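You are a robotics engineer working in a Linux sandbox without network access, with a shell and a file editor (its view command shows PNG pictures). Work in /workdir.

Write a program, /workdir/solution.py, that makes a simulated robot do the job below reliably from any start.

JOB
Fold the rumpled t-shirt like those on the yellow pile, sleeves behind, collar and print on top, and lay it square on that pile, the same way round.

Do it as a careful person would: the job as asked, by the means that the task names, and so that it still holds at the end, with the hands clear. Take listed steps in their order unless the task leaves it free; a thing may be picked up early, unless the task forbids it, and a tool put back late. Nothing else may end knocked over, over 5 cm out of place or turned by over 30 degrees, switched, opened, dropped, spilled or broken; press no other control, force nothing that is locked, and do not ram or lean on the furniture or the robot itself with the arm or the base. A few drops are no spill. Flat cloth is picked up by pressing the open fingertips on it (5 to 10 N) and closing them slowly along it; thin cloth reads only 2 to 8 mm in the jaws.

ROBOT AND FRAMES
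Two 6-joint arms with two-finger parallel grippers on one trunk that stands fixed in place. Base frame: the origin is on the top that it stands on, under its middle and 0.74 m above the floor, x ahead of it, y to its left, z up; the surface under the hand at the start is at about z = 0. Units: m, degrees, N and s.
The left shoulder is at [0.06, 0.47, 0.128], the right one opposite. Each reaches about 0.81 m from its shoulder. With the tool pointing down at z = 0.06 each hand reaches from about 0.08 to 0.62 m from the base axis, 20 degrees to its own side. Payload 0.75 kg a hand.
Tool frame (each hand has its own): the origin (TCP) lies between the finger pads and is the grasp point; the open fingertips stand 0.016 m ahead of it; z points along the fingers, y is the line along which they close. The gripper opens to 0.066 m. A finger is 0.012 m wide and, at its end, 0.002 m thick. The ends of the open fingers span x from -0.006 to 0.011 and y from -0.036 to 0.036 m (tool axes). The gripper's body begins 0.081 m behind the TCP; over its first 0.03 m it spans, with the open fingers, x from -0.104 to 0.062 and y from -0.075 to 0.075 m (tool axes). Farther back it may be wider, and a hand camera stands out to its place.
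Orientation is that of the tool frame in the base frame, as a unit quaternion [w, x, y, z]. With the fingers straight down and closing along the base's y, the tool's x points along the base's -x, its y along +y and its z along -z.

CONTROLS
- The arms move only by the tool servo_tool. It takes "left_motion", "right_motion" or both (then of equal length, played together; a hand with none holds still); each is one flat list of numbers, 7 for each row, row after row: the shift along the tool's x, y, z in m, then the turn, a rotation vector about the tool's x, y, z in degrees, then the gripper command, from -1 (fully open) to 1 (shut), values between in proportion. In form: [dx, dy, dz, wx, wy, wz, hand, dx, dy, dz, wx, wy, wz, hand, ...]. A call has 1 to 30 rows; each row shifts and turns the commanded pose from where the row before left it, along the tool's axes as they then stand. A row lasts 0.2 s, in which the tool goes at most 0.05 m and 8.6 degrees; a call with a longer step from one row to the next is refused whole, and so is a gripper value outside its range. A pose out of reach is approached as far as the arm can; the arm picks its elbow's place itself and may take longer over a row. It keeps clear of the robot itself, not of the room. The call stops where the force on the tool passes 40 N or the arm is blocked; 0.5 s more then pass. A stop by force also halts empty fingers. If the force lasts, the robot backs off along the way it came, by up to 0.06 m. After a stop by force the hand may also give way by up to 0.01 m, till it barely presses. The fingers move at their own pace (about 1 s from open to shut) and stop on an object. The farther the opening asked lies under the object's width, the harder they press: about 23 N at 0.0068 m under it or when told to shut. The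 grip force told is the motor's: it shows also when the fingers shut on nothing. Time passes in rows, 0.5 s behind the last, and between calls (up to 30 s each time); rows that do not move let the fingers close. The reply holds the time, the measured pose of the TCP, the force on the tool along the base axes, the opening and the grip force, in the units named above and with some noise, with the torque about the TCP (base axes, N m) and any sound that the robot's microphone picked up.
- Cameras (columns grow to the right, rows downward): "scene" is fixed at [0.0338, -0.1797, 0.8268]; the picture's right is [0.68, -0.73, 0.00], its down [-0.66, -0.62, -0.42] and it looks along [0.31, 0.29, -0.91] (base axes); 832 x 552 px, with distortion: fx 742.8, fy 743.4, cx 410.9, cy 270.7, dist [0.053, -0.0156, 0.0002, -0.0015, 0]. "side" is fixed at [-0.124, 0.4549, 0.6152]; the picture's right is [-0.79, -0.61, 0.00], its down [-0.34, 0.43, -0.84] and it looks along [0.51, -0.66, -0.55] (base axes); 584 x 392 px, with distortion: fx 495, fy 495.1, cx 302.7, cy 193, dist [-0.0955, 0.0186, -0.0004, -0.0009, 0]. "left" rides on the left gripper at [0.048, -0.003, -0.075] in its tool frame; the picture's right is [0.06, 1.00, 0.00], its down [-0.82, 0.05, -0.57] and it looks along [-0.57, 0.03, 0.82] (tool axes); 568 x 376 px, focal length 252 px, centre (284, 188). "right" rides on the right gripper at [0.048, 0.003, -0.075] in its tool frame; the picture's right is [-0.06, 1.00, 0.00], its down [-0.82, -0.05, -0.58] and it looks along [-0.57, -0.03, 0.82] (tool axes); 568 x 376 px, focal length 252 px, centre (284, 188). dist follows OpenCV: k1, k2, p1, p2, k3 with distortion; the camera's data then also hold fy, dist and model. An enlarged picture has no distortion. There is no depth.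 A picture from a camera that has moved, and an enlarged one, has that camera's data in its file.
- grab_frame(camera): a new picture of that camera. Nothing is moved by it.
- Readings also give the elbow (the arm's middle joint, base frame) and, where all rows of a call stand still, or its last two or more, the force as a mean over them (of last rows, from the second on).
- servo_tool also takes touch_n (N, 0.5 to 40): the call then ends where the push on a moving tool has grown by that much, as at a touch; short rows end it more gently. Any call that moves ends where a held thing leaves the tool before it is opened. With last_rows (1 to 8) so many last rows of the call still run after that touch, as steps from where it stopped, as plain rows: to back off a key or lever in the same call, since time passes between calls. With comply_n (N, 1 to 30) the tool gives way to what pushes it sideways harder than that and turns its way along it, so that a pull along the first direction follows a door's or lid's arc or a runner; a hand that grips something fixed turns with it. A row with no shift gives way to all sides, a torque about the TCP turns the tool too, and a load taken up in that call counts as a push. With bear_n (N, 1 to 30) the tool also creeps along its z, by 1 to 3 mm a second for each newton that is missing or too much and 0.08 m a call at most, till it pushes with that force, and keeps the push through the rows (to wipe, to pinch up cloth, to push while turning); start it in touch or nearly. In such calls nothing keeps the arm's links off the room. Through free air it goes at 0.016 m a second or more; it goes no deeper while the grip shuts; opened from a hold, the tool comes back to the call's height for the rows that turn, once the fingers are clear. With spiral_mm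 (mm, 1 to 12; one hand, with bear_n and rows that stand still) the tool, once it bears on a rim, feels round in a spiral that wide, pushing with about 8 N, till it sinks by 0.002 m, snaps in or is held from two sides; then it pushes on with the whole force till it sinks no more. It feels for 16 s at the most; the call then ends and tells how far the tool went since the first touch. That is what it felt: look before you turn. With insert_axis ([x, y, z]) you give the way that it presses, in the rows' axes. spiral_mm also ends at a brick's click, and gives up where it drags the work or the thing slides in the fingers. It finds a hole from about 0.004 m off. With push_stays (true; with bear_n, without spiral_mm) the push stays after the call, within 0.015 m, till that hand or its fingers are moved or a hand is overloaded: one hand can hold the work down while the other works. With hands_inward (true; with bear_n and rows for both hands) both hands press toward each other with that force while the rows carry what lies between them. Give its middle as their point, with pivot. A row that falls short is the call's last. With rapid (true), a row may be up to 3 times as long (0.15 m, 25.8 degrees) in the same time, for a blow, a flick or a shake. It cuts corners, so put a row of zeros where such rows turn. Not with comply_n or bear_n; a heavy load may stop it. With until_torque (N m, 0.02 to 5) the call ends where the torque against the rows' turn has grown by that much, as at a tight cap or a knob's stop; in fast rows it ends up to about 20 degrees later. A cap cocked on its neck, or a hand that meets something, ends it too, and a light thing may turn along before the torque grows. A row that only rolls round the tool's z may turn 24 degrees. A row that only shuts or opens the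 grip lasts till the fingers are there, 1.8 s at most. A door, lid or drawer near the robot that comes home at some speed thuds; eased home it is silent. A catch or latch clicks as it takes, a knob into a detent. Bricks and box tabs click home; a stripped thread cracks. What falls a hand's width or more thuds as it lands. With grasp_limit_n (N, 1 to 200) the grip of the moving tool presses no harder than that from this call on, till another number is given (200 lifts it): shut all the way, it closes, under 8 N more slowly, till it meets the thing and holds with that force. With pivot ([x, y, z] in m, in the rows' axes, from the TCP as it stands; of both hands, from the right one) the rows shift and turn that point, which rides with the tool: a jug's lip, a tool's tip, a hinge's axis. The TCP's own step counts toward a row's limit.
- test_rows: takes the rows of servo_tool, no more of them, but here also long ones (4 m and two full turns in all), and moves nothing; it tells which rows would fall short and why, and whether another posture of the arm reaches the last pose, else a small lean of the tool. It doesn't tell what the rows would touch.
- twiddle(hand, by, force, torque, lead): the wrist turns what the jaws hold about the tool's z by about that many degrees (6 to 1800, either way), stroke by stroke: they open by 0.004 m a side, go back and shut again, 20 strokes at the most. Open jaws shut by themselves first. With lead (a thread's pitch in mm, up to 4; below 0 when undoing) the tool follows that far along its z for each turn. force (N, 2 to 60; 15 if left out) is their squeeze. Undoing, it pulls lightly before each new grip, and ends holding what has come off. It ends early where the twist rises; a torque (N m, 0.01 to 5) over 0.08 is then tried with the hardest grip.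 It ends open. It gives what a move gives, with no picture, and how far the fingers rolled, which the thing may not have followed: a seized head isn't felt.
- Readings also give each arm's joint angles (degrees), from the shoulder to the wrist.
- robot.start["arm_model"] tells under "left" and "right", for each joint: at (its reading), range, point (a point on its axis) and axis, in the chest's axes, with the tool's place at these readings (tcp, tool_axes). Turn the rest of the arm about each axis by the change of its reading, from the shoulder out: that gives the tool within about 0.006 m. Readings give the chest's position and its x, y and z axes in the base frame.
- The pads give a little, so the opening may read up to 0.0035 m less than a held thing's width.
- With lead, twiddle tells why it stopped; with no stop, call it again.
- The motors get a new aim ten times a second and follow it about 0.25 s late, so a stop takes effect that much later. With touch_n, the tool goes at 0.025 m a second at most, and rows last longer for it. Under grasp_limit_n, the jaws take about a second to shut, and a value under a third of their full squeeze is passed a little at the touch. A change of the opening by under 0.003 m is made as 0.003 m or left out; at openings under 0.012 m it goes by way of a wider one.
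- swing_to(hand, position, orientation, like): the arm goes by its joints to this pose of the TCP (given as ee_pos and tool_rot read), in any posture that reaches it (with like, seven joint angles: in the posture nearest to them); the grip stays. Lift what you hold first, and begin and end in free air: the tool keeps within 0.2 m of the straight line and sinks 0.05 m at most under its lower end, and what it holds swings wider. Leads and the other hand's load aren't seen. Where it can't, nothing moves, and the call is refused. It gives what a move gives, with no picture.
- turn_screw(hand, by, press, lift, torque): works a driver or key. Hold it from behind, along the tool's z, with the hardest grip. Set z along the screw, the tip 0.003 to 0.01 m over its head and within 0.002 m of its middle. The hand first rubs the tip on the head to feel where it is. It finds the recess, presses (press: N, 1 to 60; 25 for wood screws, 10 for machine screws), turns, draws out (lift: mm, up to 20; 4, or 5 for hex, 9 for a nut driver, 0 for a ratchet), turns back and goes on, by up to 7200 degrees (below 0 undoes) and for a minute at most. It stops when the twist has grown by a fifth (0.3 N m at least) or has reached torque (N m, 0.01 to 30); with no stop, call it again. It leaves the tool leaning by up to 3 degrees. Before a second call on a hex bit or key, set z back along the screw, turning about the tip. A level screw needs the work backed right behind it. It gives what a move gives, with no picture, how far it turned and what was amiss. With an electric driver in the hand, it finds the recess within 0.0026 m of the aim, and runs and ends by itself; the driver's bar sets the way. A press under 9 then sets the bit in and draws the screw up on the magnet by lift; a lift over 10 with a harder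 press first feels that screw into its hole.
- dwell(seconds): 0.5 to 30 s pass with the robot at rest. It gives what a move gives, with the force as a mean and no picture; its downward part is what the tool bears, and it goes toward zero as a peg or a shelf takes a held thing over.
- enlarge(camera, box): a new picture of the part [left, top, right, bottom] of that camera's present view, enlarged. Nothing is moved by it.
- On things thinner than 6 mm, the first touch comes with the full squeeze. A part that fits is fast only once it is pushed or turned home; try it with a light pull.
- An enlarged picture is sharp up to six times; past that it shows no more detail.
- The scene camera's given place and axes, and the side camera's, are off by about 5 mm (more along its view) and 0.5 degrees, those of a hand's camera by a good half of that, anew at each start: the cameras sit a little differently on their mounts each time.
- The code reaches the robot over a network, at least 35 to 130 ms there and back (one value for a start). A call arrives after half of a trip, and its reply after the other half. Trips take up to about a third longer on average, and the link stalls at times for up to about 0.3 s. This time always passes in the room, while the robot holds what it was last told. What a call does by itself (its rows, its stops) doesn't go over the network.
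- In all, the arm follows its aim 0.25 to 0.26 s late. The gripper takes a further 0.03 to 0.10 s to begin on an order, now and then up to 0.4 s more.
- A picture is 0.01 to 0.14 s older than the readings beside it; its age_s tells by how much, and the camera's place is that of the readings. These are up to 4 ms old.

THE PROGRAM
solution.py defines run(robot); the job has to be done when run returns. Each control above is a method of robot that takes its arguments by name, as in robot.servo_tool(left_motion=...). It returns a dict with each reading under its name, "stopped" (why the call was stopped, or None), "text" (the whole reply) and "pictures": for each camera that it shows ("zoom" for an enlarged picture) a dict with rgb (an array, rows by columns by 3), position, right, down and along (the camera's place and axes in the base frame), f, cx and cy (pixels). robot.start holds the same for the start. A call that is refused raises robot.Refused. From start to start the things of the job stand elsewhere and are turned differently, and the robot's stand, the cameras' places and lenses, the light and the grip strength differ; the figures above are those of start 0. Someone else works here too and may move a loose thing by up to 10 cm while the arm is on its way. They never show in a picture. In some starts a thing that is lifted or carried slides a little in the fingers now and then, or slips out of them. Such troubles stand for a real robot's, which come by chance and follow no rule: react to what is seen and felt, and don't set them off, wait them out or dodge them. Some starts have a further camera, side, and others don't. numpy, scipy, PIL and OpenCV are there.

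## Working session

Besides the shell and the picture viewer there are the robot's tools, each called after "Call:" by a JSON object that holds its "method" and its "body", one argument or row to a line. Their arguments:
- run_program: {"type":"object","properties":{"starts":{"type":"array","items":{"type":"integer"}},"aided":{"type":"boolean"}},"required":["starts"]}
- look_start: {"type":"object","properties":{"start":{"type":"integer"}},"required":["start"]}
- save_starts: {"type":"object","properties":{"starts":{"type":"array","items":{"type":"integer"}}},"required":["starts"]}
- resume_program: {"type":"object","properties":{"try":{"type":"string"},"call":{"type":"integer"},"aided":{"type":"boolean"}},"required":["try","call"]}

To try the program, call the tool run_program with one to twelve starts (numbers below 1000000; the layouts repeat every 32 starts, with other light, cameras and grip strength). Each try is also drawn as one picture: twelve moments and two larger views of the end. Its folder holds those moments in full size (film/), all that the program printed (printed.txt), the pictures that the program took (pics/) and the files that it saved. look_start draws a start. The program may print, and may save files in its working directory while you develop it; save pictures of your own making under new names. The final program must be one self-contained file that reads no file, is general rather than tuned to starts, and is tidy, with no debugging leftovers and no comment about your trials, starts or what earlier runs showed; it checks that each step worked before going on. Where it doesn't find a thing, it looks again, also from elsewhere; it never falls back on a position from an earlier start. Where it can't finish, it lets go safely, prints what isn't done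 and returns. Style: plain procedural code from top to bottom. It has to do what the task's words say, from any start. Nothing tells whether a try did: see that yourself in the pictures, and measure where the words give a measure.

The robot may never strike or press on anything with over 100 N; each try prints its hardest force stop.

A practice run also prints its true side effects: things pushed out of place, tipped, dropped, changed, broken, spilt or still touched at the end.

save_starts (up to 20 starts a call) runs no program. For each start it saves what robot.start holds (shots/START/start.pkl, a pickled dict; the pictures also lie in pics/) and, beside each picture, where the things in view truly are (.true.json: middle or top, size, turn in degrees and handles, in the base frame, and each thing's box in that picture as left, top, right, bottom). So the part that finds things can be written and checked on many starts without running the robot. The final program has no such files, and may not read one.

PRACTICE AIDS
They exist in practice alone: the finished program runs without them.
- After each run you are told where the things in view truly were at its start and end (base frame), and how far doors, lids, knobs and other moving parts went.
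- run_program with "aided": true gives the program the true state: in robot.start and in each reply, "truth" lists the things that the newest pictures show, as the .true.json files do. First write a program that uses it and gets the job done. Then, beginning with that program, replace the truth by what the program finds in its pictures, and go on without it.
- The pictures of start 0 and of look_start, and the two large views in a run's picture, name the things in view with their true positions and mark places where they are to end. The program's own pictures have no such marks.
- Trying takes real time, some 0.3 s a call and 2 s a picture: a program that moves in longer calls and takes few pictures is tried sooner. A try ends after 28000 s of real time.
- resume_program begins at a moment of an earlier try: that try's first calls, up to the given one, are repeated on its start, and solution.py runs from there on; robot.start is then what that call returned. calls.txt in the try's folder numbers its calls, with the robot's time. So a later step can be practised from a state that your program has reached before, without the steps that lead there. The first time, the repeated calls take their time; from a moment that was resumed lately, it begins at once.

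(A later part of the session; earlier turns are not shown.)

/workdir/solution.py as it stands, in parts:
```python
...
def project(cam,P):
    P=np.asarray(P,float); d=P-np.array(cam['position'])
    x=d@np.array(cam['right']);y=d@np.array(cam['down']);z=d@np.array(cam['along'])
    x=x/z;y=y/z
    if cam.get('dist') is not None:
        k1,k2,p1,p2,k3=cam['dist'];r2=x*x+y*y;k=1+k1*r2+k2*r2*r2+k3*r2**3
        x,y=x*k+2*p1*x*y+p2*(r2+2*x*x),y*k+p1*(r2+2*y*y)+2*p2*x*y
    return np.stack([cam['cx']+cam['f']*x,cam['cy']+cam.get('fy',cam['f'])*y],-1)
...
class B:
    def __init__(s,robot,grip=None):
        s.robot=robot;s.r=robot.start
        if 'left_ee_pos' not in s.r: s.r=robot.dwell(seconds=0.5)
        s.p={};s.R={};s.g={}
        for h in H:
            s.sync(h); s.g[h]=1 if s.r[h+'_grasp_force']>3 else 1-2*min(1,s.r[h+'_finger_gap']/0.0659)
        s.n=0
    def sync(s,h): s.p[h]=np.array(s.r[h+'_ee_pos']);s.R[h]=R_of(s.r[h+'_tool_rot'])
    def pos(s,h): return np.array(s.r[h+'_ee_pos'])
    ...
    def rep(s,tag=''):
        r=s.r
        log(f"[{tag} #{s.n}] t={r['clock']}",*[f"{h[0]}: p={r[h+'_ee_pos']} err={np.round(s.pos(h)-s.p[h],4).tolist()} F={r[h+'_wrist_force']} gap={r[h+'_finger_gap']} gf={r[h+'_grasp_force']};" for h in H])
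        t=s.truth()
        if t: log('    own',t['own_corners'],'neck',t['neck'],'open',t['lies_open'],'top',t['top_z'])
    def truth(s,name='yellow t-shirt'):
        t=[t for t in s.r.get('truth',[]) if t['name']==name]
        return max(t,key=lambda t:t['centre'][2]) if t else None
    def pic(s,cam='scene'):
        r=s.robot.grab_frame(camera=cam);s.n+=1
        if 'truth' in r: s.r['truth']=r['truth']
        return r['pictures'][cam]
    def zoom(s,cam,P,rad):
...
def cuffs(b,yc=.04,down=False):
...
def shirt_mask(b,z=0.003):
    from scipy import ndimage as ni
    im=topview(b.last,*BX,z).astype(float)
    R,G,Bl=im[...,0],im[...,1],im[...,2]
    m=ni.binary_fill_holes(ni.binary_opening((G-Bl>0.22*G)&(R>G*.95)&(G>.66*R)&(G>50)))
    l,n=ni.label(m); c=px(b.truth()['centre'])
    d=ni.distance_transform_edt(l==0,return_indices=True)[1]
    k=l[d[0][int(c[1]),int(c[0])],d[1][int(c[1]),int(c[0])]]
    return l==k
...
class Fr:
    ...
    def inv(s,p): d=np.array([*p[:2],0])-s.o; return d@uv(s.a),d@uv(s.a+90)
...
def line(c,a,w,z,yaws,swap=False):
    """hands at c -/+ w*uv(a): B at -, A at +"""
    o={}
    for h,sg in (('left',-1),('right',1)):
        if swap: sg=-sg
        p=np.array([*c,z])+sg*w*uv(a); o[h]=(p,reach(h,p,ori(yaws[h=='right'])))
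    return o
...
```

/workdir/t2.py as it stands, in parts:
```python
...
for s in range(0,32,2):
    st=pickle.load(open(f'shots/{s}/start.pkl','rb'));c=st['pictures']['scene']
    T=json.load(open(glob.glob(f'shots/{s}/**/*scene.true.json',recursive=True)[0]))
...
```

View /workdir/v/a.png

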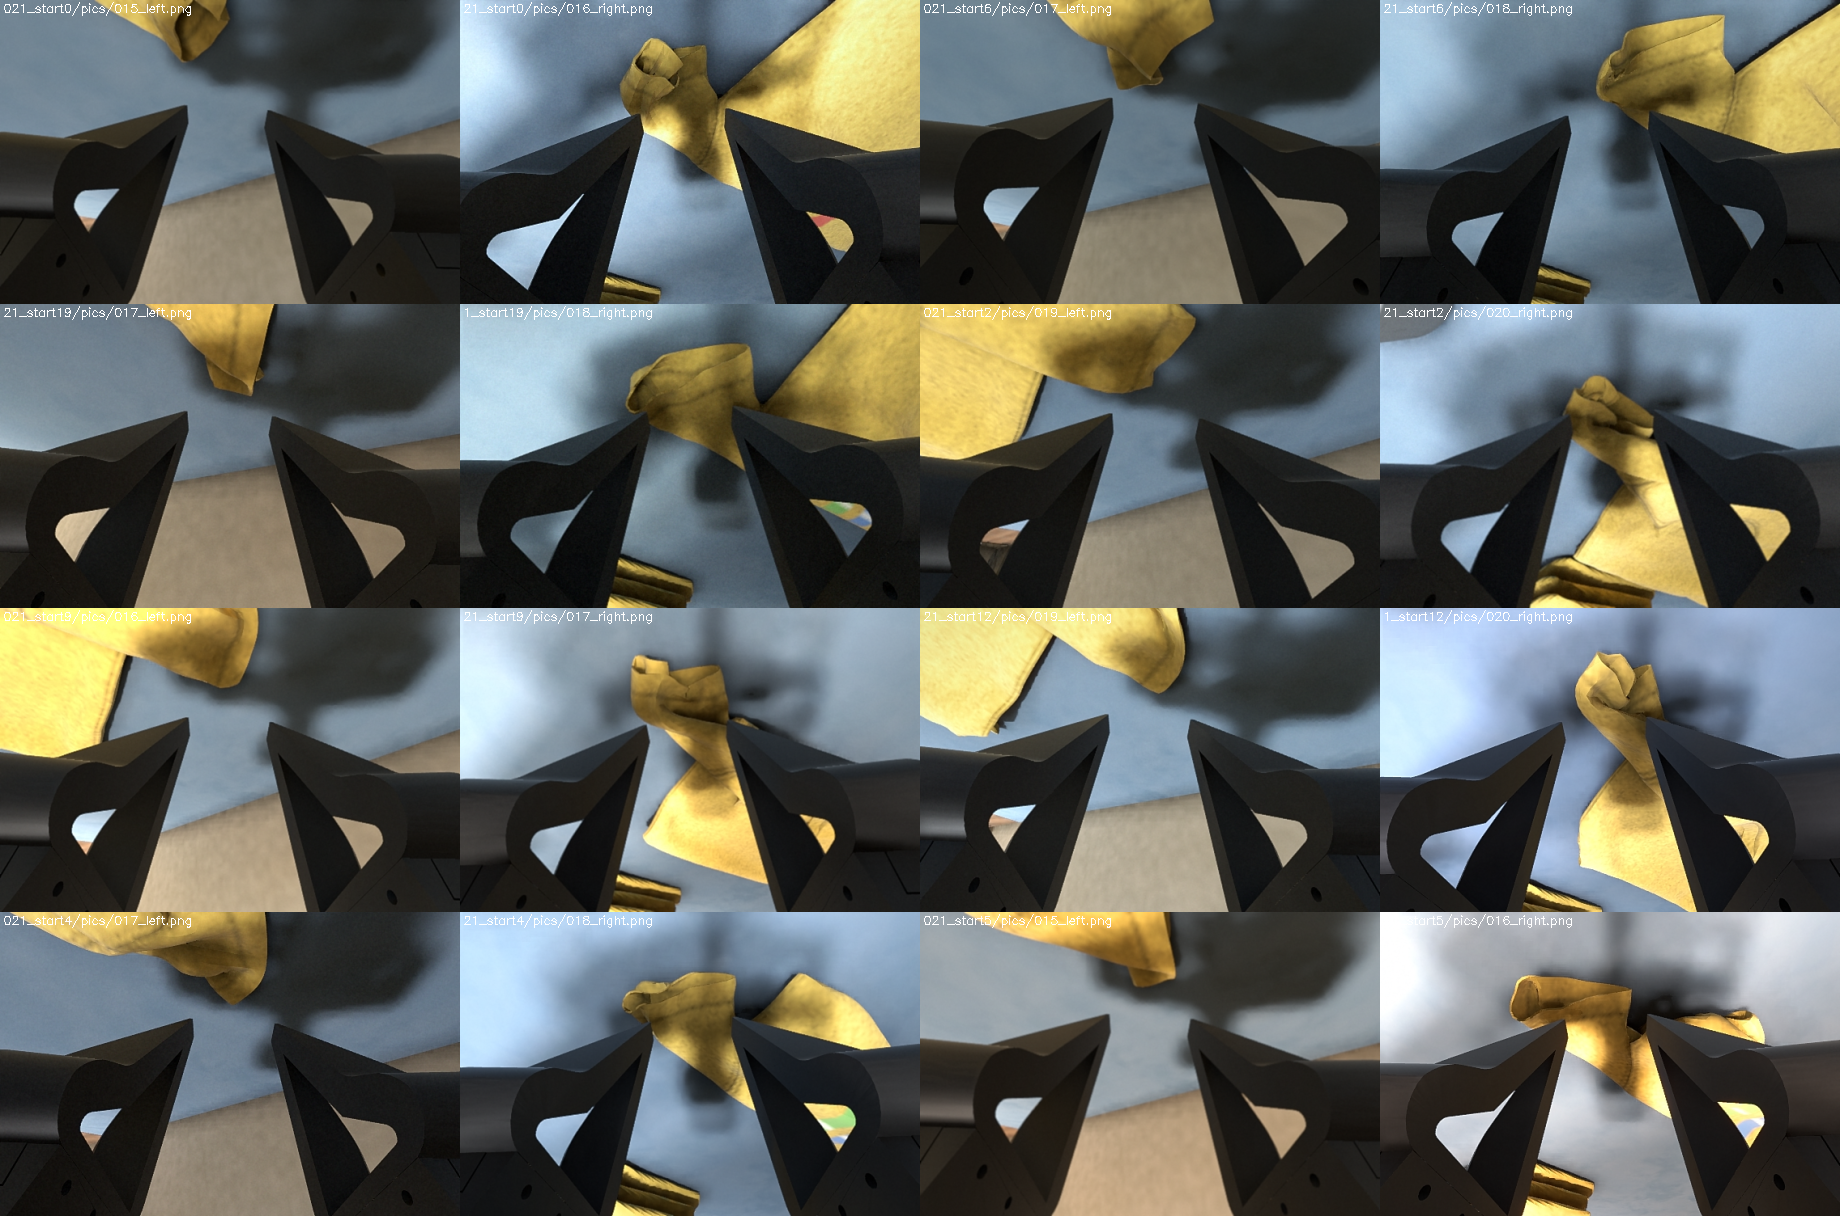

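```bash
mkdir -p /workdir/src; cd /workdir/src; cat > a_base.py <<'EOF'
"""Fold the rumpled t-shirt and lay it on the yellow pile.

The shirt is stretched by its cuffs and laid face down with the collar toward the robot.
Its sides are folded in and its hem is folded up to the collar. Both hands then lift it by
the corners of that fold and draw it onto the pile, which turns the print to the top.
"""
import cv2
import numpy as np
from scipy import ndimage
from scipy.spatial.transform import Rotation

HANDS = ("left", "right")
SIDE = {"left": 1, "right": -1}
SHOULDER = {"left": np.array([0.06, 0.47, 0.128]), "right": np.array([0.06, -0.47, 0.128])}
UP = np.array([0.0, 0.0, 1.0])
WRIST_TO_TCP = 0.2
WRIST_REACH = 0.575
FULL_OPENING = 0.066
TOUCH_Z = 0.02  # height of the TCP when the fingertips stand on flat cloth
CELL = 0.002  # cell size of the maps of the table
TABLE = (0.04, 0.65, -0.52, 0.40)  # x and y limits of those maps

# Measures of the shirt, flat.
CUFF_SPAN = 0.43  # between the grips when it is stretched by its cuffs
BODY_WIDTH = 0.29
LENGTH = 0.378  # from the hem to the tips of the collar
SHOULDER_POINT = (0.35, 0.085)  # on the shoulder seam: from the hem, from the middle line


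class Setback(Exception):
    """A step did not work."""


# ---------------------------------------------------------------- geometry

def unit(degrees):
    return np.array([np.cos(np.radians(degrees)), np.sin(np.radians(degrees)), 0.0])


def bearing(vector):
    return np.degrees(np.arctan2(vector[1], vector[0]))


def wrap(degrees):
    return (degrees + 180) % 360 - 180


def at_height(point, z):
    return np.array([point[0], point[1], z])


def tilt(rotation, lean, toward):
    """The orientation with its fingertips swung by lean degrees toward a bearing."""
    return Rotation.from_rotvec(np.radians(lean) * unit(toward - 90)) * rotation


def tool(yaw=0.0, lean=0.0, toward=0.0):
    """Fingers down, closing across the bearing yaw, then leaned."""
    down = Rotation.from_matrix(np.diag([-1.0, 1.0, -1.0]))
    return tilt(Rotation.from_euler("z", yaw, degrees=True) * down, lean, toward)


def in_reach(hand, point, rotation):
    wrist = point - WRIST_TO_TCP * rotation.apply(UP)
    return np.linalg.norm(wrist - SHOULDER[hand]) <= WRIST_REACH


def lean_to_reach(hand, point, rotation):
    """The orientation leaned away from the shoulder as far as the reach needs."""
    outward = bearing(point - SHOULDER[hand])
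    for lean in np.arange(0, 90, 0.5):
        leaned = tilt(rotation, lean, outward)
        if in_reach(hand, point, leaned):
            return leaned
    raise Setback(f"a place is out of the {hand} hand's reach")


def level_tool(hand, point, yaw):
    """An orientation that reaches a point of the table with both fingertips level."""
    point = at_height(point, 0.05)
    outward = bearing(point - SHOULDER[hand])
    yaw = outward + np.clip(wrap(yaw - outward), -168, 168)
    toward = yaw if abs(wrap(outward - yaw)) < 90 else yaw + 180
    for swing in range(0, 90, 5):
        turn = np.clip(wrap(outward - toward), -swing, swing)
        for lean in range(0, 41 if toward != yaw else 51):
            rotation = tool(yaw + turn, lean, toward + turn)
            if in_reach(hand, point, rotation):
                return rotation
    raise Setback(f"the cloth lies out of the {hand} hand's reach")


# ---------------------------------------------------------------- moving the arms

def position(bot, hand):
    return np.array(bot["reading"][hand + "_ee_pos"])


def orientation(bot, hand):
    w, x, y, z = bot["reading"][hand + "_tool_rot"]
    return Rotation.from_quat([x, y, z, w])


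def holds(bot, hand):
    return bot["reading"][hand + "_finger_gap"] > 0.0007


def goal(point=None, rotation=None, opening=None):
    """An aim for one hand; what is left out stays as it is. An opening of 0 shuts it."""
    return point, rotation, opening


def play(bot, paths):
    """Sends each hand's list of aims to the robot, row by row."""
    for first in range(0, len(next(iter(paths.values()))), 30):
        motions = {}
        for hand, path in paths.items():
            rows = []
            for point, rotation, opening in path[first:first + 30]:
                old_point, old_rotation, _ = bot["aim"][hand]
                rows += [*old_rotation.inv().apply(point - old_point),
                         *(old_rotation.inv() * rotation).as_rotvec(degrees=True),
                         1 - 2 * opening / FULL_OPENING]
                bot["aim"][hand] = (point, rotation, opening)
            motions[hand + "_motion"] = [float(value) for value in rows]
        reply = bot["reading"] = bot["robot"].servo_tool(**motions)
        dev_call(bot, reply)  #D
        astray = any(np.linalg.norm(position(bot, hand) - bot["aim"][hand][0]) > 0.04 for hand in paths)
        if reply["stopped"] or astray or "out of reach" in reply["text"]:
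            for hand in paths:
                bot["aim"][hand] = (position(bot, hand), orientation(bot, hand), bot["aim"][hand][2])
            raise Setback(f"a move ended early ({reply['stopped'] or 'out of reach'})")


def between(start, end, share):
    turn = (start[1].inv() * end[1]).as_rotvec()
    return start[0] + share * (end[0] - start[0]), start[1] * Rotation.from_rotvec(share * turn), end[2]


def divide(starts, ends, stride):
    """Equal steps, the same number for each hand, that keep to a row's limits."""
    count = 1
    for hand, end in ends.items():
        turn = np.degrees((starts[hand][1].inv() * end[1]).magnitude())
        way = np.linalg.norm(end[0] - starts[hand][0])
        count = max(count, int(np.ceil(max(way / stride, turn / 8.4) - 1e-6)))
    return [{hand: between(starts[hand], end, step / count) for hand, end in ends.items()}
            for step in range(1, count + 1)]


def move(bot, *stations, stride=0.04):
    """Goes through the stations, each a dict of goals by hand, by stride metres a row."""
    hands = [hand for hand in HANDS if any(hand in station for station in stations)]
    asked = {hand: bot["aim"][hand] for hand in hands}
    reached = dict(asked)
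    rows = []
    for station in stations:
        ends = {hand: tuple(old if new is None else new for old, new in zip(asked[hand], station.get(hand, goal())))
                for hand in hands}
        for step in divide(asked, ends, stride):
            step = {hand: (point, lean_to_reach(hand, point, rotation), opening)
                    for hand, (point, rotation, opening) in step.items()}
            rows += divide(reached, step, 0.049)
            reached = step
        asked = ends
    play(bot, {hand: [row[hand] for row in rows] for hand in hands})


def park(bot):
    """Takes both hands up and aside, out of the scene camera's view of the shirt."""
    move(bot, {hand: goal(np.array([0.33, 0.42 * SIDE[hand], 0.26]), tool(), FULL_OPENING) for hand in HANDS},
         stride=0.048)


def release(bot, hands, opening=0.03):
    """Opens the fingers a little and draws them out of the cloth."""
    back = {hand: bot["aim"][hand][0] - 0.03 * bot["aim"][hand][1].apply(UP) for hand in hands}
    move(bot, {hand: goal(opening=opening) for hand in hands}, {hand: goal(back[hand]) for hand in hands},
         stride=0.015)
    move(bot, {hand: goal(back[hand] + 0.05 * UP) for hand in hands})


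def carry(bot, *stations, stride=0.04):
    """Moves with cloth in the fingers and checks that it is still there."""
    move(bot, *stations, stride=stride)
    for hand in stations[-1]:
        if not holds(bot, hand):
            raise Setback(f"the cloth slipped out of the {hand} hand")


def arc(bot, ends, height, end_z=0.028, steps=10):
    """Stations that take each hand over an arch to its end, given as (point, orientation)."""
    stations = []
    for share in np.arange(1, steps + 1) / steps:
        z = TOUCH_Z + (end_z - TOUCH_Z) * share + height * np.sin(np.pi * share)
        station = {}
        for hand, (point, rotation) in ends.items():
            place, turned, _ = between(bot["aim"][hand], (point, rotation, 0), (1 - np.cos(np.pi * share)) / 2)
            station[hand] = goal(at_height(place, z), turned)
        stations.append(station)
    return stations


# ---------------------------------------------------------------- seeing

def picture(bot, camera):
    reply = bot["robot"].grab_frame(camera=camera)
    dev_call(bot, reply)  #D
    return reply["pictures"][camera]


def project(camera, points):
    """Pixels of points of the base frame; points behind the camera land outside the picture."""
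    rays = points - np.array(camera["position"])
    depth = np.maximum(rays @ np.array(camera["along"]), 1e-4)
    x, y = rays @ np.array(camera["right"]) / depth, rays @ np.array(camera["down"]) / depth
    if camera.get("dist") is not None:
        k1, k2, p1, p2, k3 = camera["dist"]
        r2 = np.minimum(x * x + y * y, 1.0)
        radial = 1 + k1 * r2 + k2 * r2 ** 2 + k3 * r2 ** 3
        x, y = (x * radial + 2 * p1 * x * y + p2 * (r2 + 2 * x * x),
                y * radial + p1 * (r2 + 2 * y * y) + 2 * p2 * x * y)
    pixels = np.stack([camera["cx"] + camera["f"] * x, camera["cy"] + camera.get("fy", camera["f"]) * y], -1)
    return np.clip(pixels, -1e4, 1e4).astype(np.float32)


def grid(x0, x1, y0, y1, z):
    """The points of a level map, rows along x and columns along y."""
    x, y = np.meshgrid(np.arange(x0, x1, CELL), np.arange(y0, y1, CELL), indexing="ij")
    return np.stack([x, y, np.full_like(x, z)], -1)


def top_view(camera, points):
    """The picture's colours at the points of a map, and which of them are in view."""
    pixels = project(camera, points)
    height, width = camera["rgb"].shape[:2]
    inside = (pixels >= 1).all(-1) & (pixels[..., 0] < width - 2) & (pixels[..., 1] < height - 2)
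    smooth = cv2.GaussianBlur(np.ascontiguousarray(camera["rgb"]), (0, 0), 0.8)
    return cv2.remap(smooth, pixels[..., 0], pixels[..., 1], cv2.INTER_LINEAR).astype(float), inside


def hand_view(bot, hand, points):
    """A top view by a hand's camera; what lies behind the fingers counts as out of view."""
    camera = picture(bot, hand)
    colours, inside = top_view(camera, points)
    to_tool = orientation(bot, hand).inv()
    eye = to_tool.apply(np.array(camera["position"]) - position(bot, hand))
    rays = to_tool.apply((points - np.array(camera["position"])).reshape(-1, 3)).reshape(points.shape)
    to_tips = (0.016 - eye[2]) / np.maximum(rays[..., 2], 1e-4)
    past_fingers = np.minimum(to_tips, (eye[0] + 0.012) / np.maximum(-rays[..., 0], 1e-4))
    before = eye[0] + to_tips * rays[..., 0] > 0.016
    through = np.abs(eye[1] + past_fingers * rays[..., 1]) < bot["reading"][hand + "_finger_gap"] / 2 - 0.005
    return colours, inside & (before | through)


def is_yellow(colours):
    red, green, blue = np.moveaxis(colours, -1, 0)
    return (green - blue > 0.25 * green) & (red > 0.92 * green) & (green > 0.68 * red) & (green > 25)


def is_print(colours):
    """The red and the green of the print; its blue is too like the table."""
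    red, green, blue = np.moveaxis(colours, -1, 0)
    return ((red > 1.55 * green) & (red > 70)) | ((green > 1.1 * red) & (green > 1.2 * blue) & (green > 50))


def disc(radius):
    size = 2 * int(round(radius / CELL)) + 1
    return cv2.getStructuringElement(cv2.MORPH_ELLIPSE, (size, size))


def cloth_in(colours):
    """Yellow cloth with its print."""
    yellow = cv2.morphologyEx(is_yellow(colours).astype(np.uint8), cv2.MORPH_OPEN, disc(CELL))
    ink = is_print(colours) & (cv2.dilate(yellow, disc(0.012)) > 0)
    cloth = yellow | ink.astype(np.uint8)
    near_ink = cv2.dilate(ink.astype(np.uint8), disc(0.035))
    bridged = cv2.morphologyEx(cloth, cv2.MORPH_CLOSE, disc(0.016)) & near_ink
    return ndimage.binary_fill_holes(cloth | bridged)


def patches(mask):
    """The connected parts of a mask, the largest first."""
    labels, count = ndimage.label(mask)
    sizes = np.bincount(labels.ravel())[1:]
    return [labels == index + 1 for index in np.argsort(-sizes)[:count] if sizes[index] * CELL ** 2 > 0.004]


def look(bot, level=0.005):
    """Parks the hands and maps the shirt with the scene camera."""
    park(bot)
    points = grid(*TABLE, level)
    for name in ("scene", "scene", "side"):
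        if name not in bot["cameras"]:
            continue
        camera = picture(bot, name)
        camera["position"] = np.array(camera["position"]) + bot["scene_error"]
        colours, inside = top_view(camera, points)
        found = patches(cloth_in(colours) & inside & ~behind_pile(bot["pile"], camera, points))
        if found:
            view = {"points": points, "colours": colours, "mask": found[0], "cloth": points[found[0]] * [1, 1, 0]}
            dev_view(bot, view)  #D
            return view
    raise Setback("the shirt is not to be seen")


def behind_pile(pile, camera, points):
    """Which points of a map the pile covers or hides from a camera."""
    eye = np.array(camera["position"])
    hidden = np.zeros(points.shape[:2], bool)
    for z in np.linspace(0, pile["top"], 4):
        offsets = eye + (points - eye) * (eye[2] - z) / (eye[2] - points[..., 2:]) - pile["middle"]
        hidden |= ((np.abs(offsets @ unit(pile["heading"])) < pile["length"] / 2 + 0.025)
                   & (np.abs(offsets @ unit(pile["heading"] + 90)) < pile["width"] / 2 + 0.025))
    return hidden


def misfit(bot, hand, view, point, spread=0.04):
    """How far the cloth round a point lies from where a map has it, by a hand's camera.

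    Returns None where the two do not agree.
    """
    half, search = int(2 * spread / CELL), int(0.036 / CELL)
    middle = np.round((point[:2] - view["points"][0, 0, :2]) / CELL).astype(int)
    corner = view["points"][0, 0] + CELL * np.append(middle - half, 0)
    size = (2 * half + 0.5) * CELL
    points = grid(corner[0], corner[0] + size, corner[1], corner[1] + size, corner[2])
    colours, inside = hand_view(bot, hand, points)
    weights = inside * np.exp(-((points - point)[..., :2] ** 2).sum(-1) / (2 * spread ** 2))
    seen = np.where(cloth_in(colours), weights, -weights) / max(weights.sum(), 1e-6)
    mapped = np.pad(view["mask"], 2 * (half + search))
    row, column = middle + half + search
    mapped = mapped[row:row + 2 * (half + search) + 1, column:column + 2 * (half + search) + 1]
    score = cv2.matchTemplate(np.where(mapped, 1, -1).astype(np.float32), seen.astype(np.float32), cv2.TM_CCORR)
    shifts = CELL * (search - np.moveaxis(np.indices(score.shape), 0, -1))
    best = np.unravel_index(np.argmax(score - 2.0 * np.linalg.norm(shifts, axis=-1)), score.shape)
    dev_match(bot, hand, colours, inside, mapped, best, score[best], shifts[best], point)  #D
    if score[best] < 0.7 or np.abs(shifts[best]).max() > 0.032:
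        return None
    return np.append(shifts[best], 0.0)


def outline_of(view):
    contours, _ = cv2.findContours(view["mask"].astype(np.uint8), cv2.RETR_EXTERNAL, cv2.CHAIN_APPROX_NONE)
    cells = max(contours, key=len)[:, 0]
    return view["points"][cells[:, 1], cells[:, 0]] * [1, 1, 0]


def tip(points, direction, depth=0.004):
    """The middle of the points that lie farthest toward a bearing."""
    along = points @ unit(direction)
    return points[along > along.max() - depth].mean(0)


# ---------------------------------------------------------------- pinching cloth

def hover(bot, view, grips, opening, clearance=0.045, spread=0.04):
    """Brings the hands over their grips, given as (point, orientation), and corrects these by eye.

    Returns the shift of each grip, or None if the cloth is no longer where the map has it.
    """
    above = {hand: at_height(point, TOUCH_Z) - clearance * rotation.apply(UP)
             for hand, (point, rotation) in grips.items()}
    move(bot, {hand: goal(above[hand] + 0.07 * UP, grips[hand][1], opening) for hand in grips},
         {hand: goal(above[hand]) for hand in grips}, stride=0.048)
    shifts = {hand: misfit(bot, hand, view, grips[hand][0], spread) for hand in grips}
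    if any(shift is None for shift in shifts.values()):
        move(bot, {hand: goal(above[hand] + 0.07 * UP) for hand in grips})
        return None
    bot["scene_error"] = bot["scene_error"] + 0.6 * np.mean(list(shifts.values()), 0)
    return shifts


def descend(bot, points, z):
    """Lowers the hands onto points, allowing for how far they trail their aims."""
    station = {}
    for hand, point in points.items():
        trailing = np.clip(position(bot, hand) - bot["aim"][hand][0], -0.01, 0.01)
        overshoot = 0.002 * unit(bearing(point - SHOULDER[hand]))
        station[hand] = goal(at_height(point - 0.7 * trailing - overshoot, z))
    move(bot, station, stride=0.02)


def press(bot, hands, force=10.0):
    """Lowers the hands in small steps till the fingertips bear on the table."""
    for _ in range(4):
        station = {}
        for hand in hands:
            missing = force - bot["reading"][hand + "_wrist_force"][2]
            if missing > 1.5 and position(bot, hand)[2] - bot["aim"][hand][0][2] < 0.022:
                station[hand] = goal(bot["aim"][hand][0] - min(0.003 + missing / 1000, 0.01) * UP)
        if not station:
            return
        move(bot, station)


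def pinch(bot, view, grips, opening, clearance=0.045):
    """Pinches the cloth at the grips. Returns their shifts, or None with the hands free again."""
    shifts = hover(bot, view, grips, opening, clearance)
    if shifts is None:
        return None
    descend(bot, {hand: grips[hand][0] + shifts[hand] for hand in grips}, 0.015)
    press(bot, grips)
    move(bot, {hand: goal(opening=0.0) for hand in grips})
    dev_pinch(bot, {hand: grips[hand][0] + shifts[hand] for hand in grips})  #D
    if all(holds(bot, hand) for hand in grips):
        return shifts
    release(bot, grips, opening)
    return None


EOF
cat > b_pile.py <<'EOF'
# ---------------------------------------------------------------- the pile

def rectangle(points):
    """Middle, heading (the one nearest to x), length and width of the least box round points."""
    (x, y), _, angle = cv2.minAreaRect((1000 * points[:, :2]).astype(np.float32))
    heading = (angle + 45) % 90 - 45
    return {"middle": np.array([x, y, 0]) / 1000, "heading": heading,
            "length": np.ptp(points @ unit(heading)), "width": np.ptp(points @ unit(heading + 90))}


def view_from_above(bot, middle, level):
    """Maps the yellow, printed thing under a place with the right hand's camera."""
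    move(bot, {"right": goal(at_height(middle - [0.035, 0, 0], 0.33), tool(0, 20, 180), FULL_OPENING)}, stride=0.048)
    points = grid(middle[0] - 0.22, middle[0] + 0.22, middle[1] - 0.22, middle[1] + 0.22, level)
    colours, inside = hand_view(bot, "right", points)
    dev_image(bot, "above", colours * (0.4 + 0.6 * inside[..., None]))  #D
    for mask in patches(cloth_in(colours) & inside):
        if (is_print(colours) & mask).sum() * CELL ** 2 > 0.0005:
            cut = (ndimage.binary_dilation(mask) & ~inside).sum() * CELL
            return {"points": points, "colours": colours, "mask": mask, "cloth": points[mask] * [1, 1, 0], "cut": cut}
    return None


def find_pile(bot, guesses):
    """Looks down from the guessed places till the whole yellow pile is in view."""
    for middle in guesses:
        for _ in range(3):
            view = view_from_above(bot, middle, PILE_TOP)
            if view is None:
                break
            pile = {**rectangle(view["cloth"]), "top": PILE_TOP, "view": view}
            dev_log("pile", pile["middle"], pile["heading"], pile["length"], pile["width"], view["cut"])  #D
            if np.linalg.norm(pile["middle"] - middle) < 0.02 or view["cut"] < 0.02:
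                return pile
            middle = pile["middle"]
    raise Setback("the yellow pile is not to be seen")


PILE_TOP = 0.06
EOF
cat > c_spread.py <<'EOF'
# ---------------------------------------------------------------- spreading the shirt

def cuff_grip(hand, outline, index, inward):
    """Where to take the cuff at a corner of the outline: by its edge if that lies flat, else by its tip."""
    corner = outline[index]
    for way in (1, -1):
        run = outline[(index + way * np.arange(60)) % len(outline)]
        run = run[:np.argmax(np.linalg.norm(run - corner, axis=1) > 0.062) + 1]
        along = bearing(run[-1] - run[len(run) // 5])
        across = (run - run[-1]) @ unit(along + 90)
        if len(run) > 20 and np.abs(across[len(run) // 5:]).max() < 0.003 and abs(wrap(along - inward)) > 45:
            normal = along + 90 * np.sign(wrap(inward - along))
            point = run[len(run) // 3] - 0.008 * unit(normal)
            return point, level_tool(hand, point, normal + 90 * SIDE[hand])
    point = corner + 0.012 * unit(inward)
    return point, level_tool(hand, point, inward + 90 * SIDE[hand])


def heap_grips(view):
    """Grips at the two ends of the shirt's longest extent, which are likely to be its cuffs."""
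    outline = outline_of(view)
    spans = outline[:, None] - outline[None]
    length = np.linalg.norm(spans, axis=-1)
    left, right = np.unravel_index(np.argmax(length * (spans @ unit(105) > 0)), length.shape)
    across = bearing(outline[left] - outline[right])
    return {"left": cuff_grip("left", outline, left, across + 180), "right": cuff_grip("right", outline, right, across)}


def stretched(middle, direction, span, z, yaws=(0, 0)):
    """A station with the left hand toward a bearing from the middle and the right one opposite."""
    return {hand: goal(np.array([*middle, z]) + SIDE[hand] * span / 2 * unit(direction), tool(yaw))
            for hand, yaw in zip(HANDS, yaws)}


def lifted(bot, z):
    return {hand: goal(at_height(bot["aim"][hand][0], z)) for hand in HANDS}


def lay_sideways(bot):
    """Opens the heap by its cuffs and lays it down a quarter turn on, so that the hands can swap cuffs."""
    for _ in range(5):
        view = look(bot, 0.012)
        if pinch(bot, view, heap_grips(view), 0.05, clearance=0.06):
            break
    else:
        raise Setback("the cuffs could not be pinched")
    carry(bot, lifted(bot, 0.1),
          stretched((0.33, 0.05), 110, 0.3, 0.26, (15, 25)),
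          stretched((0.34, 0.04), 120, CUFF_SPAN, 0.31, (20, 30)),
          stretched((0.34, 0.10), 150, 0.40, 0.31, (35, 45)),
          stretched((0.33, 0.16), 168, 0.38, 0.27, (45, 50)),
          stretched((0.335, 0.11), 176, 0.39, 0.15, (45, 50)),
          stretched((0.34, 0.03), 184, 0.40, 0.05, (45, 45)),
          stretched((0.34, 0.01), 185, 0.40, 0.03, (45, 45)))
    release(bot, HANDS)


def lay_face_down(bot, direction):
    """Takes the cuffs, the left hand the one toward a bearing, and draws the shirt out toward the robot."""
    for attempt in range(5):
        view = look(bot, 0.01)
        grips = {}
        for hand in HANDS:
            outward = direction + 90 - 90 * SIDE[hand]
            point = tip(view["cloth"], outward, 0.01) - (0.008 + 0.003 * attempt) * unit(outward)
            grips[hand] = (point, level_tool(hand, point, direction / 2 - 45))
        if pinch(bot, view, grips, 0.04):
            break
    else:
        raise Setback("the cuffs could not be pinched")
    lane = max(0.03, bot["pile"]["middle"][1] + 0.38)
    turning = [stretched((0.35, 0.03), 25, 0.40, 0.26, (-35, -35)),
               stretched((0.40, lane), 60, CUFF_SPAN, 0.32, (-15, -15))]
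    laying = [stretched((x, lane), 90, CUFF_SPAN, z) for x, z in
              ((0.51, 0.32), (0.58, 0.29), (0.56, 0.24), (0.44, 0.13), (0.33, 0.06), (0.29, 0.03))]
    carry(bot, lifted(bot, 0.1), *(turning if direction < 45 else []), *laying)
    release(bot, HANDS)


def edge_line(along, across, stations):
    """Slope and intercept of the edge where across is greatest, robustly, over stations of along."""
    edge = [(station, across[near].max()) for station in stations
            if (near := np.abs(along - station) < CELL).any()]
    if len(edge) < 5:
        raise Setback("the shirt has no straight edge where one should be")
    slope, intercept = stats.theilslopes([value for _, value in edge], [station for station, _ in edge],
                                         method="joint")[:2]
    return slope, intercept


def body_frame(view):
    """The middle of the hem, the bearing from the collar to it and the width of the body there."""
    cloth = view["cloth"]
    hem, heading = tip(cloth, 0, 0.1), 0.0
    for _ in range(4):
        out, side = (cloth - hem) @ unit(heading), (cloth - hem) @ unit(heading + 90)
        slope, end = edge_line(side, out, np.arange(-0.07, 0.071, 0.01))
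        stations = end - np.arange(0.02, 0.125, 0.01)
        left, right = edge_line(out, side, stations), edge_line(out, -side, stations)
        left_edge, right_edge = np.polyval(left, end - 0.04), -np.polyval(right, end - 0.04)
        hem = hem + end * unit(heading) + (left_edge + right_edge) / 2 * unit(heading + 90)
        heading += np.degrees(np.arctan((left[0] - right[0]) / 4 - slope / 2))
    return {"hem": hem, "heading": heading, "width": left_edge - right_edge}


def on_shirt(body, up, side):
    """The point so far from the hem toward the collar and so far to the left of the middle line."""
    return body["hem"] - up * unit(body["heading"]) + side * unit(body["heading"] + 90)


def shirt_coordinates(body, points):
    offsets = points - body["hem"]
    return -offsets @ unit(body["heading"]), offsets @ unit(body["heading"] + 90)


def turn_collar_out(bot):
    """The collar end falls back over the body as the shirt is laid; takes it by the shoulders and turns it out."""
    for _ in range(4):
        view = look(bot)
        body = body_frame(view)
        up, side = shirt_coordinates(body, view["cloth"])
        slope, crease = edge_line(side, up, np.arange(-0.11, 0.111, 0.01))
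        dev_log("body", body, "crease", slope, crease)  #D
        normal = np.array([1, -slope]) / np.hypot(1, slope)
        grips, ends = {}, {}
        for hand in HANDS:
            flat = np.array(SHOULDER_POINT) * [1, SIDE[hand]]
            point = on_shirt(body, *(flat - (2 * (flat - [crease, 0]) @ normal - 0.008) * normal))
            grips[hand] = (point, level_tool(hand, point, body["heading"] + 85 * SIDE[hand]))
            end = on_shirt(body, flat[0] - 0.008, flat[1])
            ends[hand] = (end, level_tool(hand, end, body["heading"] + 85 * SIDE[hand]))
        dev_marks(bot, view, [grips[hand][0] for hand in HANDS])  #D
        shifts = hover(bot, view, grips, 0.03, spread=0.06)
        if shifts:
            break
    else:
        raise Setback("the shoulders could not be found")
    descend(bot, {hand: grips[hand][0] + shifts[hand] for hand in HANDS}, 0.024)
    empty = list(HANDS)
    for _ in range(7):
        dev_rep(bot, "flap")  #D
        move(bot, {hand: goal(opening=0.0) for hand in empty})
        dev_pinch(bot, {hand: grips[hand][0] + shifts[hand] for hand in empty})  #D
        empty = [hand for hand in empty if not holds(bot, hand)]
        if not empty:
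            break
        move(bot, {hand: goal(opening=0.03) for hand in empty})
        move(bot, {hand: goal(bot["aim"][hand][0] - 0.003 * UP) for hand in empty})
    else:
        raise Setback("the shoulders could not be pinched")
    ends = {hand: (point + shifts[hand], rotation) for hand, (point, rotation) in ends.items()}
    carry(bot, *arc(bot, ends, 0.075), stride=0.025)
    release(bot, HANDS, 0.026)


EOF
sed -i 's/^from scipy import ndimage$/from scipy import ndimage, stats/' a_base.py
cat > z_run.py <<'EOF'
def begin(robot):
    bot = {"robot": robot, "reading": robot.start, "cameras": list(robot.start["pictures"]),
           "scene_error": np.zeros(3)}
    bot["aim"] = {hand: (position(bot, hand), orientation(bot, hand), FULL_OPENING) for hand in HANDS}
    return bot


def run(robot):
    bot = begin(robot)
    bot["pile"] = find_pile(bot, [np.array([x, y, 0]) for x, y in ((0.29, -0.32), (0.4, -0.25), (0.3, -0.45))])
    lay_sideways(bot)
    lay_face_down(bot, 0)
    turn_collar_out(bot)
    look(bot)
EOF
cat > dev_hooks.py <<'EOF'


# ======== development hooks
import pickle
DEV = {"n": 0, "k": 0, "truth": None}
def dev_fmt(v):
    if isinstance(v, np.ndarray): return str(np.round(v, 4).tolist())
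    if isinstance(v, (float, np.floating)): return f"{v:.4f}"
    if isinstance(v, dict): return "{" + " ".join(f"{k}={dev_fmt(x)}" for k, x in v.items() if k != "view") + "}"
    if isinstance(v, (list, tuple)): return "[" + " ".join(dev_fmt(x) for x in v) + "]"
    return str(v)
def dev_log(*a):
    with open("log.txt", "a") as f: print(f"#{DEV['n']}", *[dev_fmt(x) for x in a], file=f)
def dev_call(bot, reply):
    DEV["n"] += 1
    t = [t for t in reply.get("truth") or [] if t["name"] == "yellow t-shirt"]
    if t: DEV["truth"] = t[0]
    head = reply["text"].split("clock")[0].strip()
    if "left_ee_pos" in reply and (head or reply["stopped"]): dev_log("NOTE", reply["stopped"], head[:300].replace("\n", " | "))
def dev_rep(bot, tag):
    r = bot["reading"]
    dev_log(tag, f"t={r['clock']}", *[f"{h[0]}: p={r[h+'_ee_pos']} e={dev_fmt(position(bot,h)-bot['aim'][h][0])} F={r[h+'_wrist_force']} gap={r[h+'_finger_gap']};" for h in HANDS])
def dev_pinch(bot, pts):
    r = bot["reading"]
    dev_log("pinch", f"t={r['clock']}", *[f"{h[0]}: p={r[h+'_ee_pos']} miss={dev_fmt((position(bot,h)-p)[:2])} Fz={r[h+'_wrist_force'][2]} gap={r[h+'_finger_gap']};" for h, p in pts.items()])
def dev_image(bot, tag, im):
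    DEV["k"] += 1
    cv2.imwrite(f"d{DEV['k']:02d}_{DEV['n']:03d}_{tag}.png", np.ascontiguousarray(np.clip(im, 0, 255).astype(np.uint8)[::-1, ::-1, ::-1]))
def dev_draw(view, pts=()):
    im = view["colours"].copy()
    im[view["mask"] ^ ndimage.binary_erosion(view["mask"])] = (255, 0, 255)
    for p in pts:
        i, j = np.round((p[:2] - view["points"][0, 0, :2]) / CELL).astype(int)
        cv2.circle(im, (int(j), int(i)), 2, (255, 0, 0), -1)
    return im[:, 100:]
def dev_view(bot, view):
    t = DEV["truth"]
    dev_log("look", f"t={bot['reading']['clock']}", "err", bot["scene_error"], *(["own", t["own_corners"], "neck", t["neck"], t["lies_open"], t["top_z"]] if t else []))
    dev_image(bot, "look", dev_draw(view))
    with open(f"state_{DEV['n']:03d}.pkl", "wb") as f:
        pickle.dump({"scene_error": bot["scene_error"], "pile": {k: v for k, v in bot["pile"].items() if k != "view"}}, f)
def dev_marks(bot, view, pts): dev_image(bot, "marks", dev_draw(view, pts))
def dev_match(bot, hand, colours, inside, mapped, best, score, shift, point):
    im = colours * (0.4 + 0.6 * inside[..., None]); n = im.shape[0]
    m = mapped[best[0]:best[0] + n, best[1]:best[1] + n]
    im[m ^ ndimage.binary_erosion(m, border_value=1)] = (255, 0, 255)
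    cv2.circle(im, (int(n // 2 + shift[1] / CELL), int(n // 2 + shift[0] / CELL)), 1, (255, 0, 0), -1)
    dev_log("match", hand, point[:2], "shift", shift, "score", float(score))
    dev_image(bot, "match_" + hand[0], cv2.resize(im, (240, 240), interpolation=cv2.INTER_NEAREST))
EOF
cd ..; cat > mk.sh <<'EOF'
#!/bin/bash
# mk.sh [extra files]: development build; mk.sh final: clean build
cd /workdir/src
if [ "$1" = final ]; then cat [a-z]_*.py | grep -v '#D$' > ../solution.py
else cat [a-z]_*.py dev_hooks.py "$@" > ../solution.py; fi
cd ..; python3 -m py_compile solution.py; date
EOF
./mk.sh; python3 -c "import scipy,sys;print(scipy.__version__,sys.version)"
cat > t3.py <<'EOF'
import pickle,glob,json,numpy as np,cv2
exec(open('solution.py').read())
ims=[]
for s in range(32):
    st=pickle.load(open(f'shots/{s}/start.pkl','rb'));c=st['pictures']['scene']
    T=json.load(open(f'shots/{s}/pics/000_scene.true.json'));T=T if isinstance(T,list) else T['things']
    t=[t for t in T if t['name']=='yellow t-shirt'][0]
    pts=grid(*TABLE,.012);col,ins=top_view(c,pts)
    m=patches(cloth_in(col)&ins&(pts[...,1]>-.12))[0]
    v={'points':pts,'colours':col,'mask':m}
    g=heap_grips(v);o=np.array(t['own_corners']);a=bearing(o[2]-o[3])-90
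    print(s,np.round(g['left'][0]-o[2],3)[:2],np.round(g['right'][0]-o[3]-.022*unit(a),3)[:2],[round(wrap(bearing(g[h][1].apply([0,1,0]))-90-a)) for h in HANDS])
    im=col.copy()
    for h in HANDS:
        for sg in(-1,0,1):
            p=g[h][0]+sg*.025*g[h][1].apply([0,1,0]);i,j=np.round((p[:2]-pts[0,0,:2])/CELL).astype(int);cv2.circle(im,(int(j),int(i)),1,(255,0,0),-1)
    i,j=np.round((np.array(t['centre'][:2])-pts[0,0,:2])/CELL).astype(int)
    ims.append(cv2.resize(im[i-75:i+75,j-80:j+80][::-1,::-1,::-1].astype(np.uint8),None,fx=1.5,fy=1.5))
cv2.imwrite('v/a.png',np.vstack([np.hstack(ims[i:i+8]) for i in range(0,32,8)]))
EOF
python3 t3.py
```

```text
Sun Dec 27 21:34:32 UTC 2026
1.16.1 3.13.15 (main, Aug  5 2026, 12:25:43) [GCC 15.3.0]
0 [0.008 0.016] [0.005 0.002] [-3, 23]
1 [-0.004  0.003] [-0.039  0.005] [-3, -3]
2 [0.006 0.006] [ 0.008 -0.   ] [-1, 25]
3 [ 0.004 -0.014] [ 0.002 -0.021] [-1, 24]
4 [0.01 0.  ] [ 0.011 -0.006] [-1, 24]
5 [-0.001 -0.003] [ 0.    -0.008] [-1, 24]
6 [0.004 0.003] [ 0.005 -0.01 ] [-3, 23]
7 [-0.002 -0.009] [-0.003 -0.017] [-1, 25]
8 [0.004 0.003] [ 0.008 -0.006] [-1, 24]
9 [-0.003 -0.007] [-0.008 -0.016] [-2, 25]
10 [0.002 0.004] [-0.    -0.006] [-2, 25]
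11 [ 0.007 -0.003] [ 0.006 -0.009] [0, 26]
12 [0.005 0.001] [ 0.006 -0.003] [1, 24]
13 [-0.001  0.003] [ 0.003 -0.002] [0, 24]
14 [ 0.005 -0.017] [ 0.006 -0.02 ] [0, 25]
15 [ 0.    -0.005] [-0.025 -0.018] [-2, -2]
16 [ 0.005 -0.004] [ 0.008 -0.008] [0, 24]
17 [0.003 0.005] [0.009 0.004] [1, 24]
18 [ 0.01  -0.009] [ 0.01  -0.018] [-1, 22]
19 [0.006 0.001] [ 0.012 -0.006] [-1, 25]
20 [ 0.006 -0.001] [ 0.004 -0.007] [-2, 25]
21 [ 0.009 -0.006] [ 0.007 -0.011] [-1, 24]
22 [0.009 0.009] [0.015 0.006] [0, 25]
23 [0.007 0.003] [ 0.005 -0.014] [-2, 23]
24 [0.004 0.014] [0.008 0.008] [-1, 24]
25 [ 0.007 -0.009] [ 0.006 -0.016] [0, 25]
26 [ 0.007 -0.01 ] [ 0.007 -0.017] [-1, 23]
27 [0.    0.001] [ 0.001 -0.003] [-1, 25]
28 [0.005 0.002] [ 0.002 -0.009] [-3, 22]
29 [ 0.011 -0.014] [ 0.011 -0.02 ] [-1, 25]
30 [ 0.02  -0.003] [ 0.017 -0.012] [-1, 23]
31 [0.009 0.006] [ 0.011 -0.   ] [0, 24]
```

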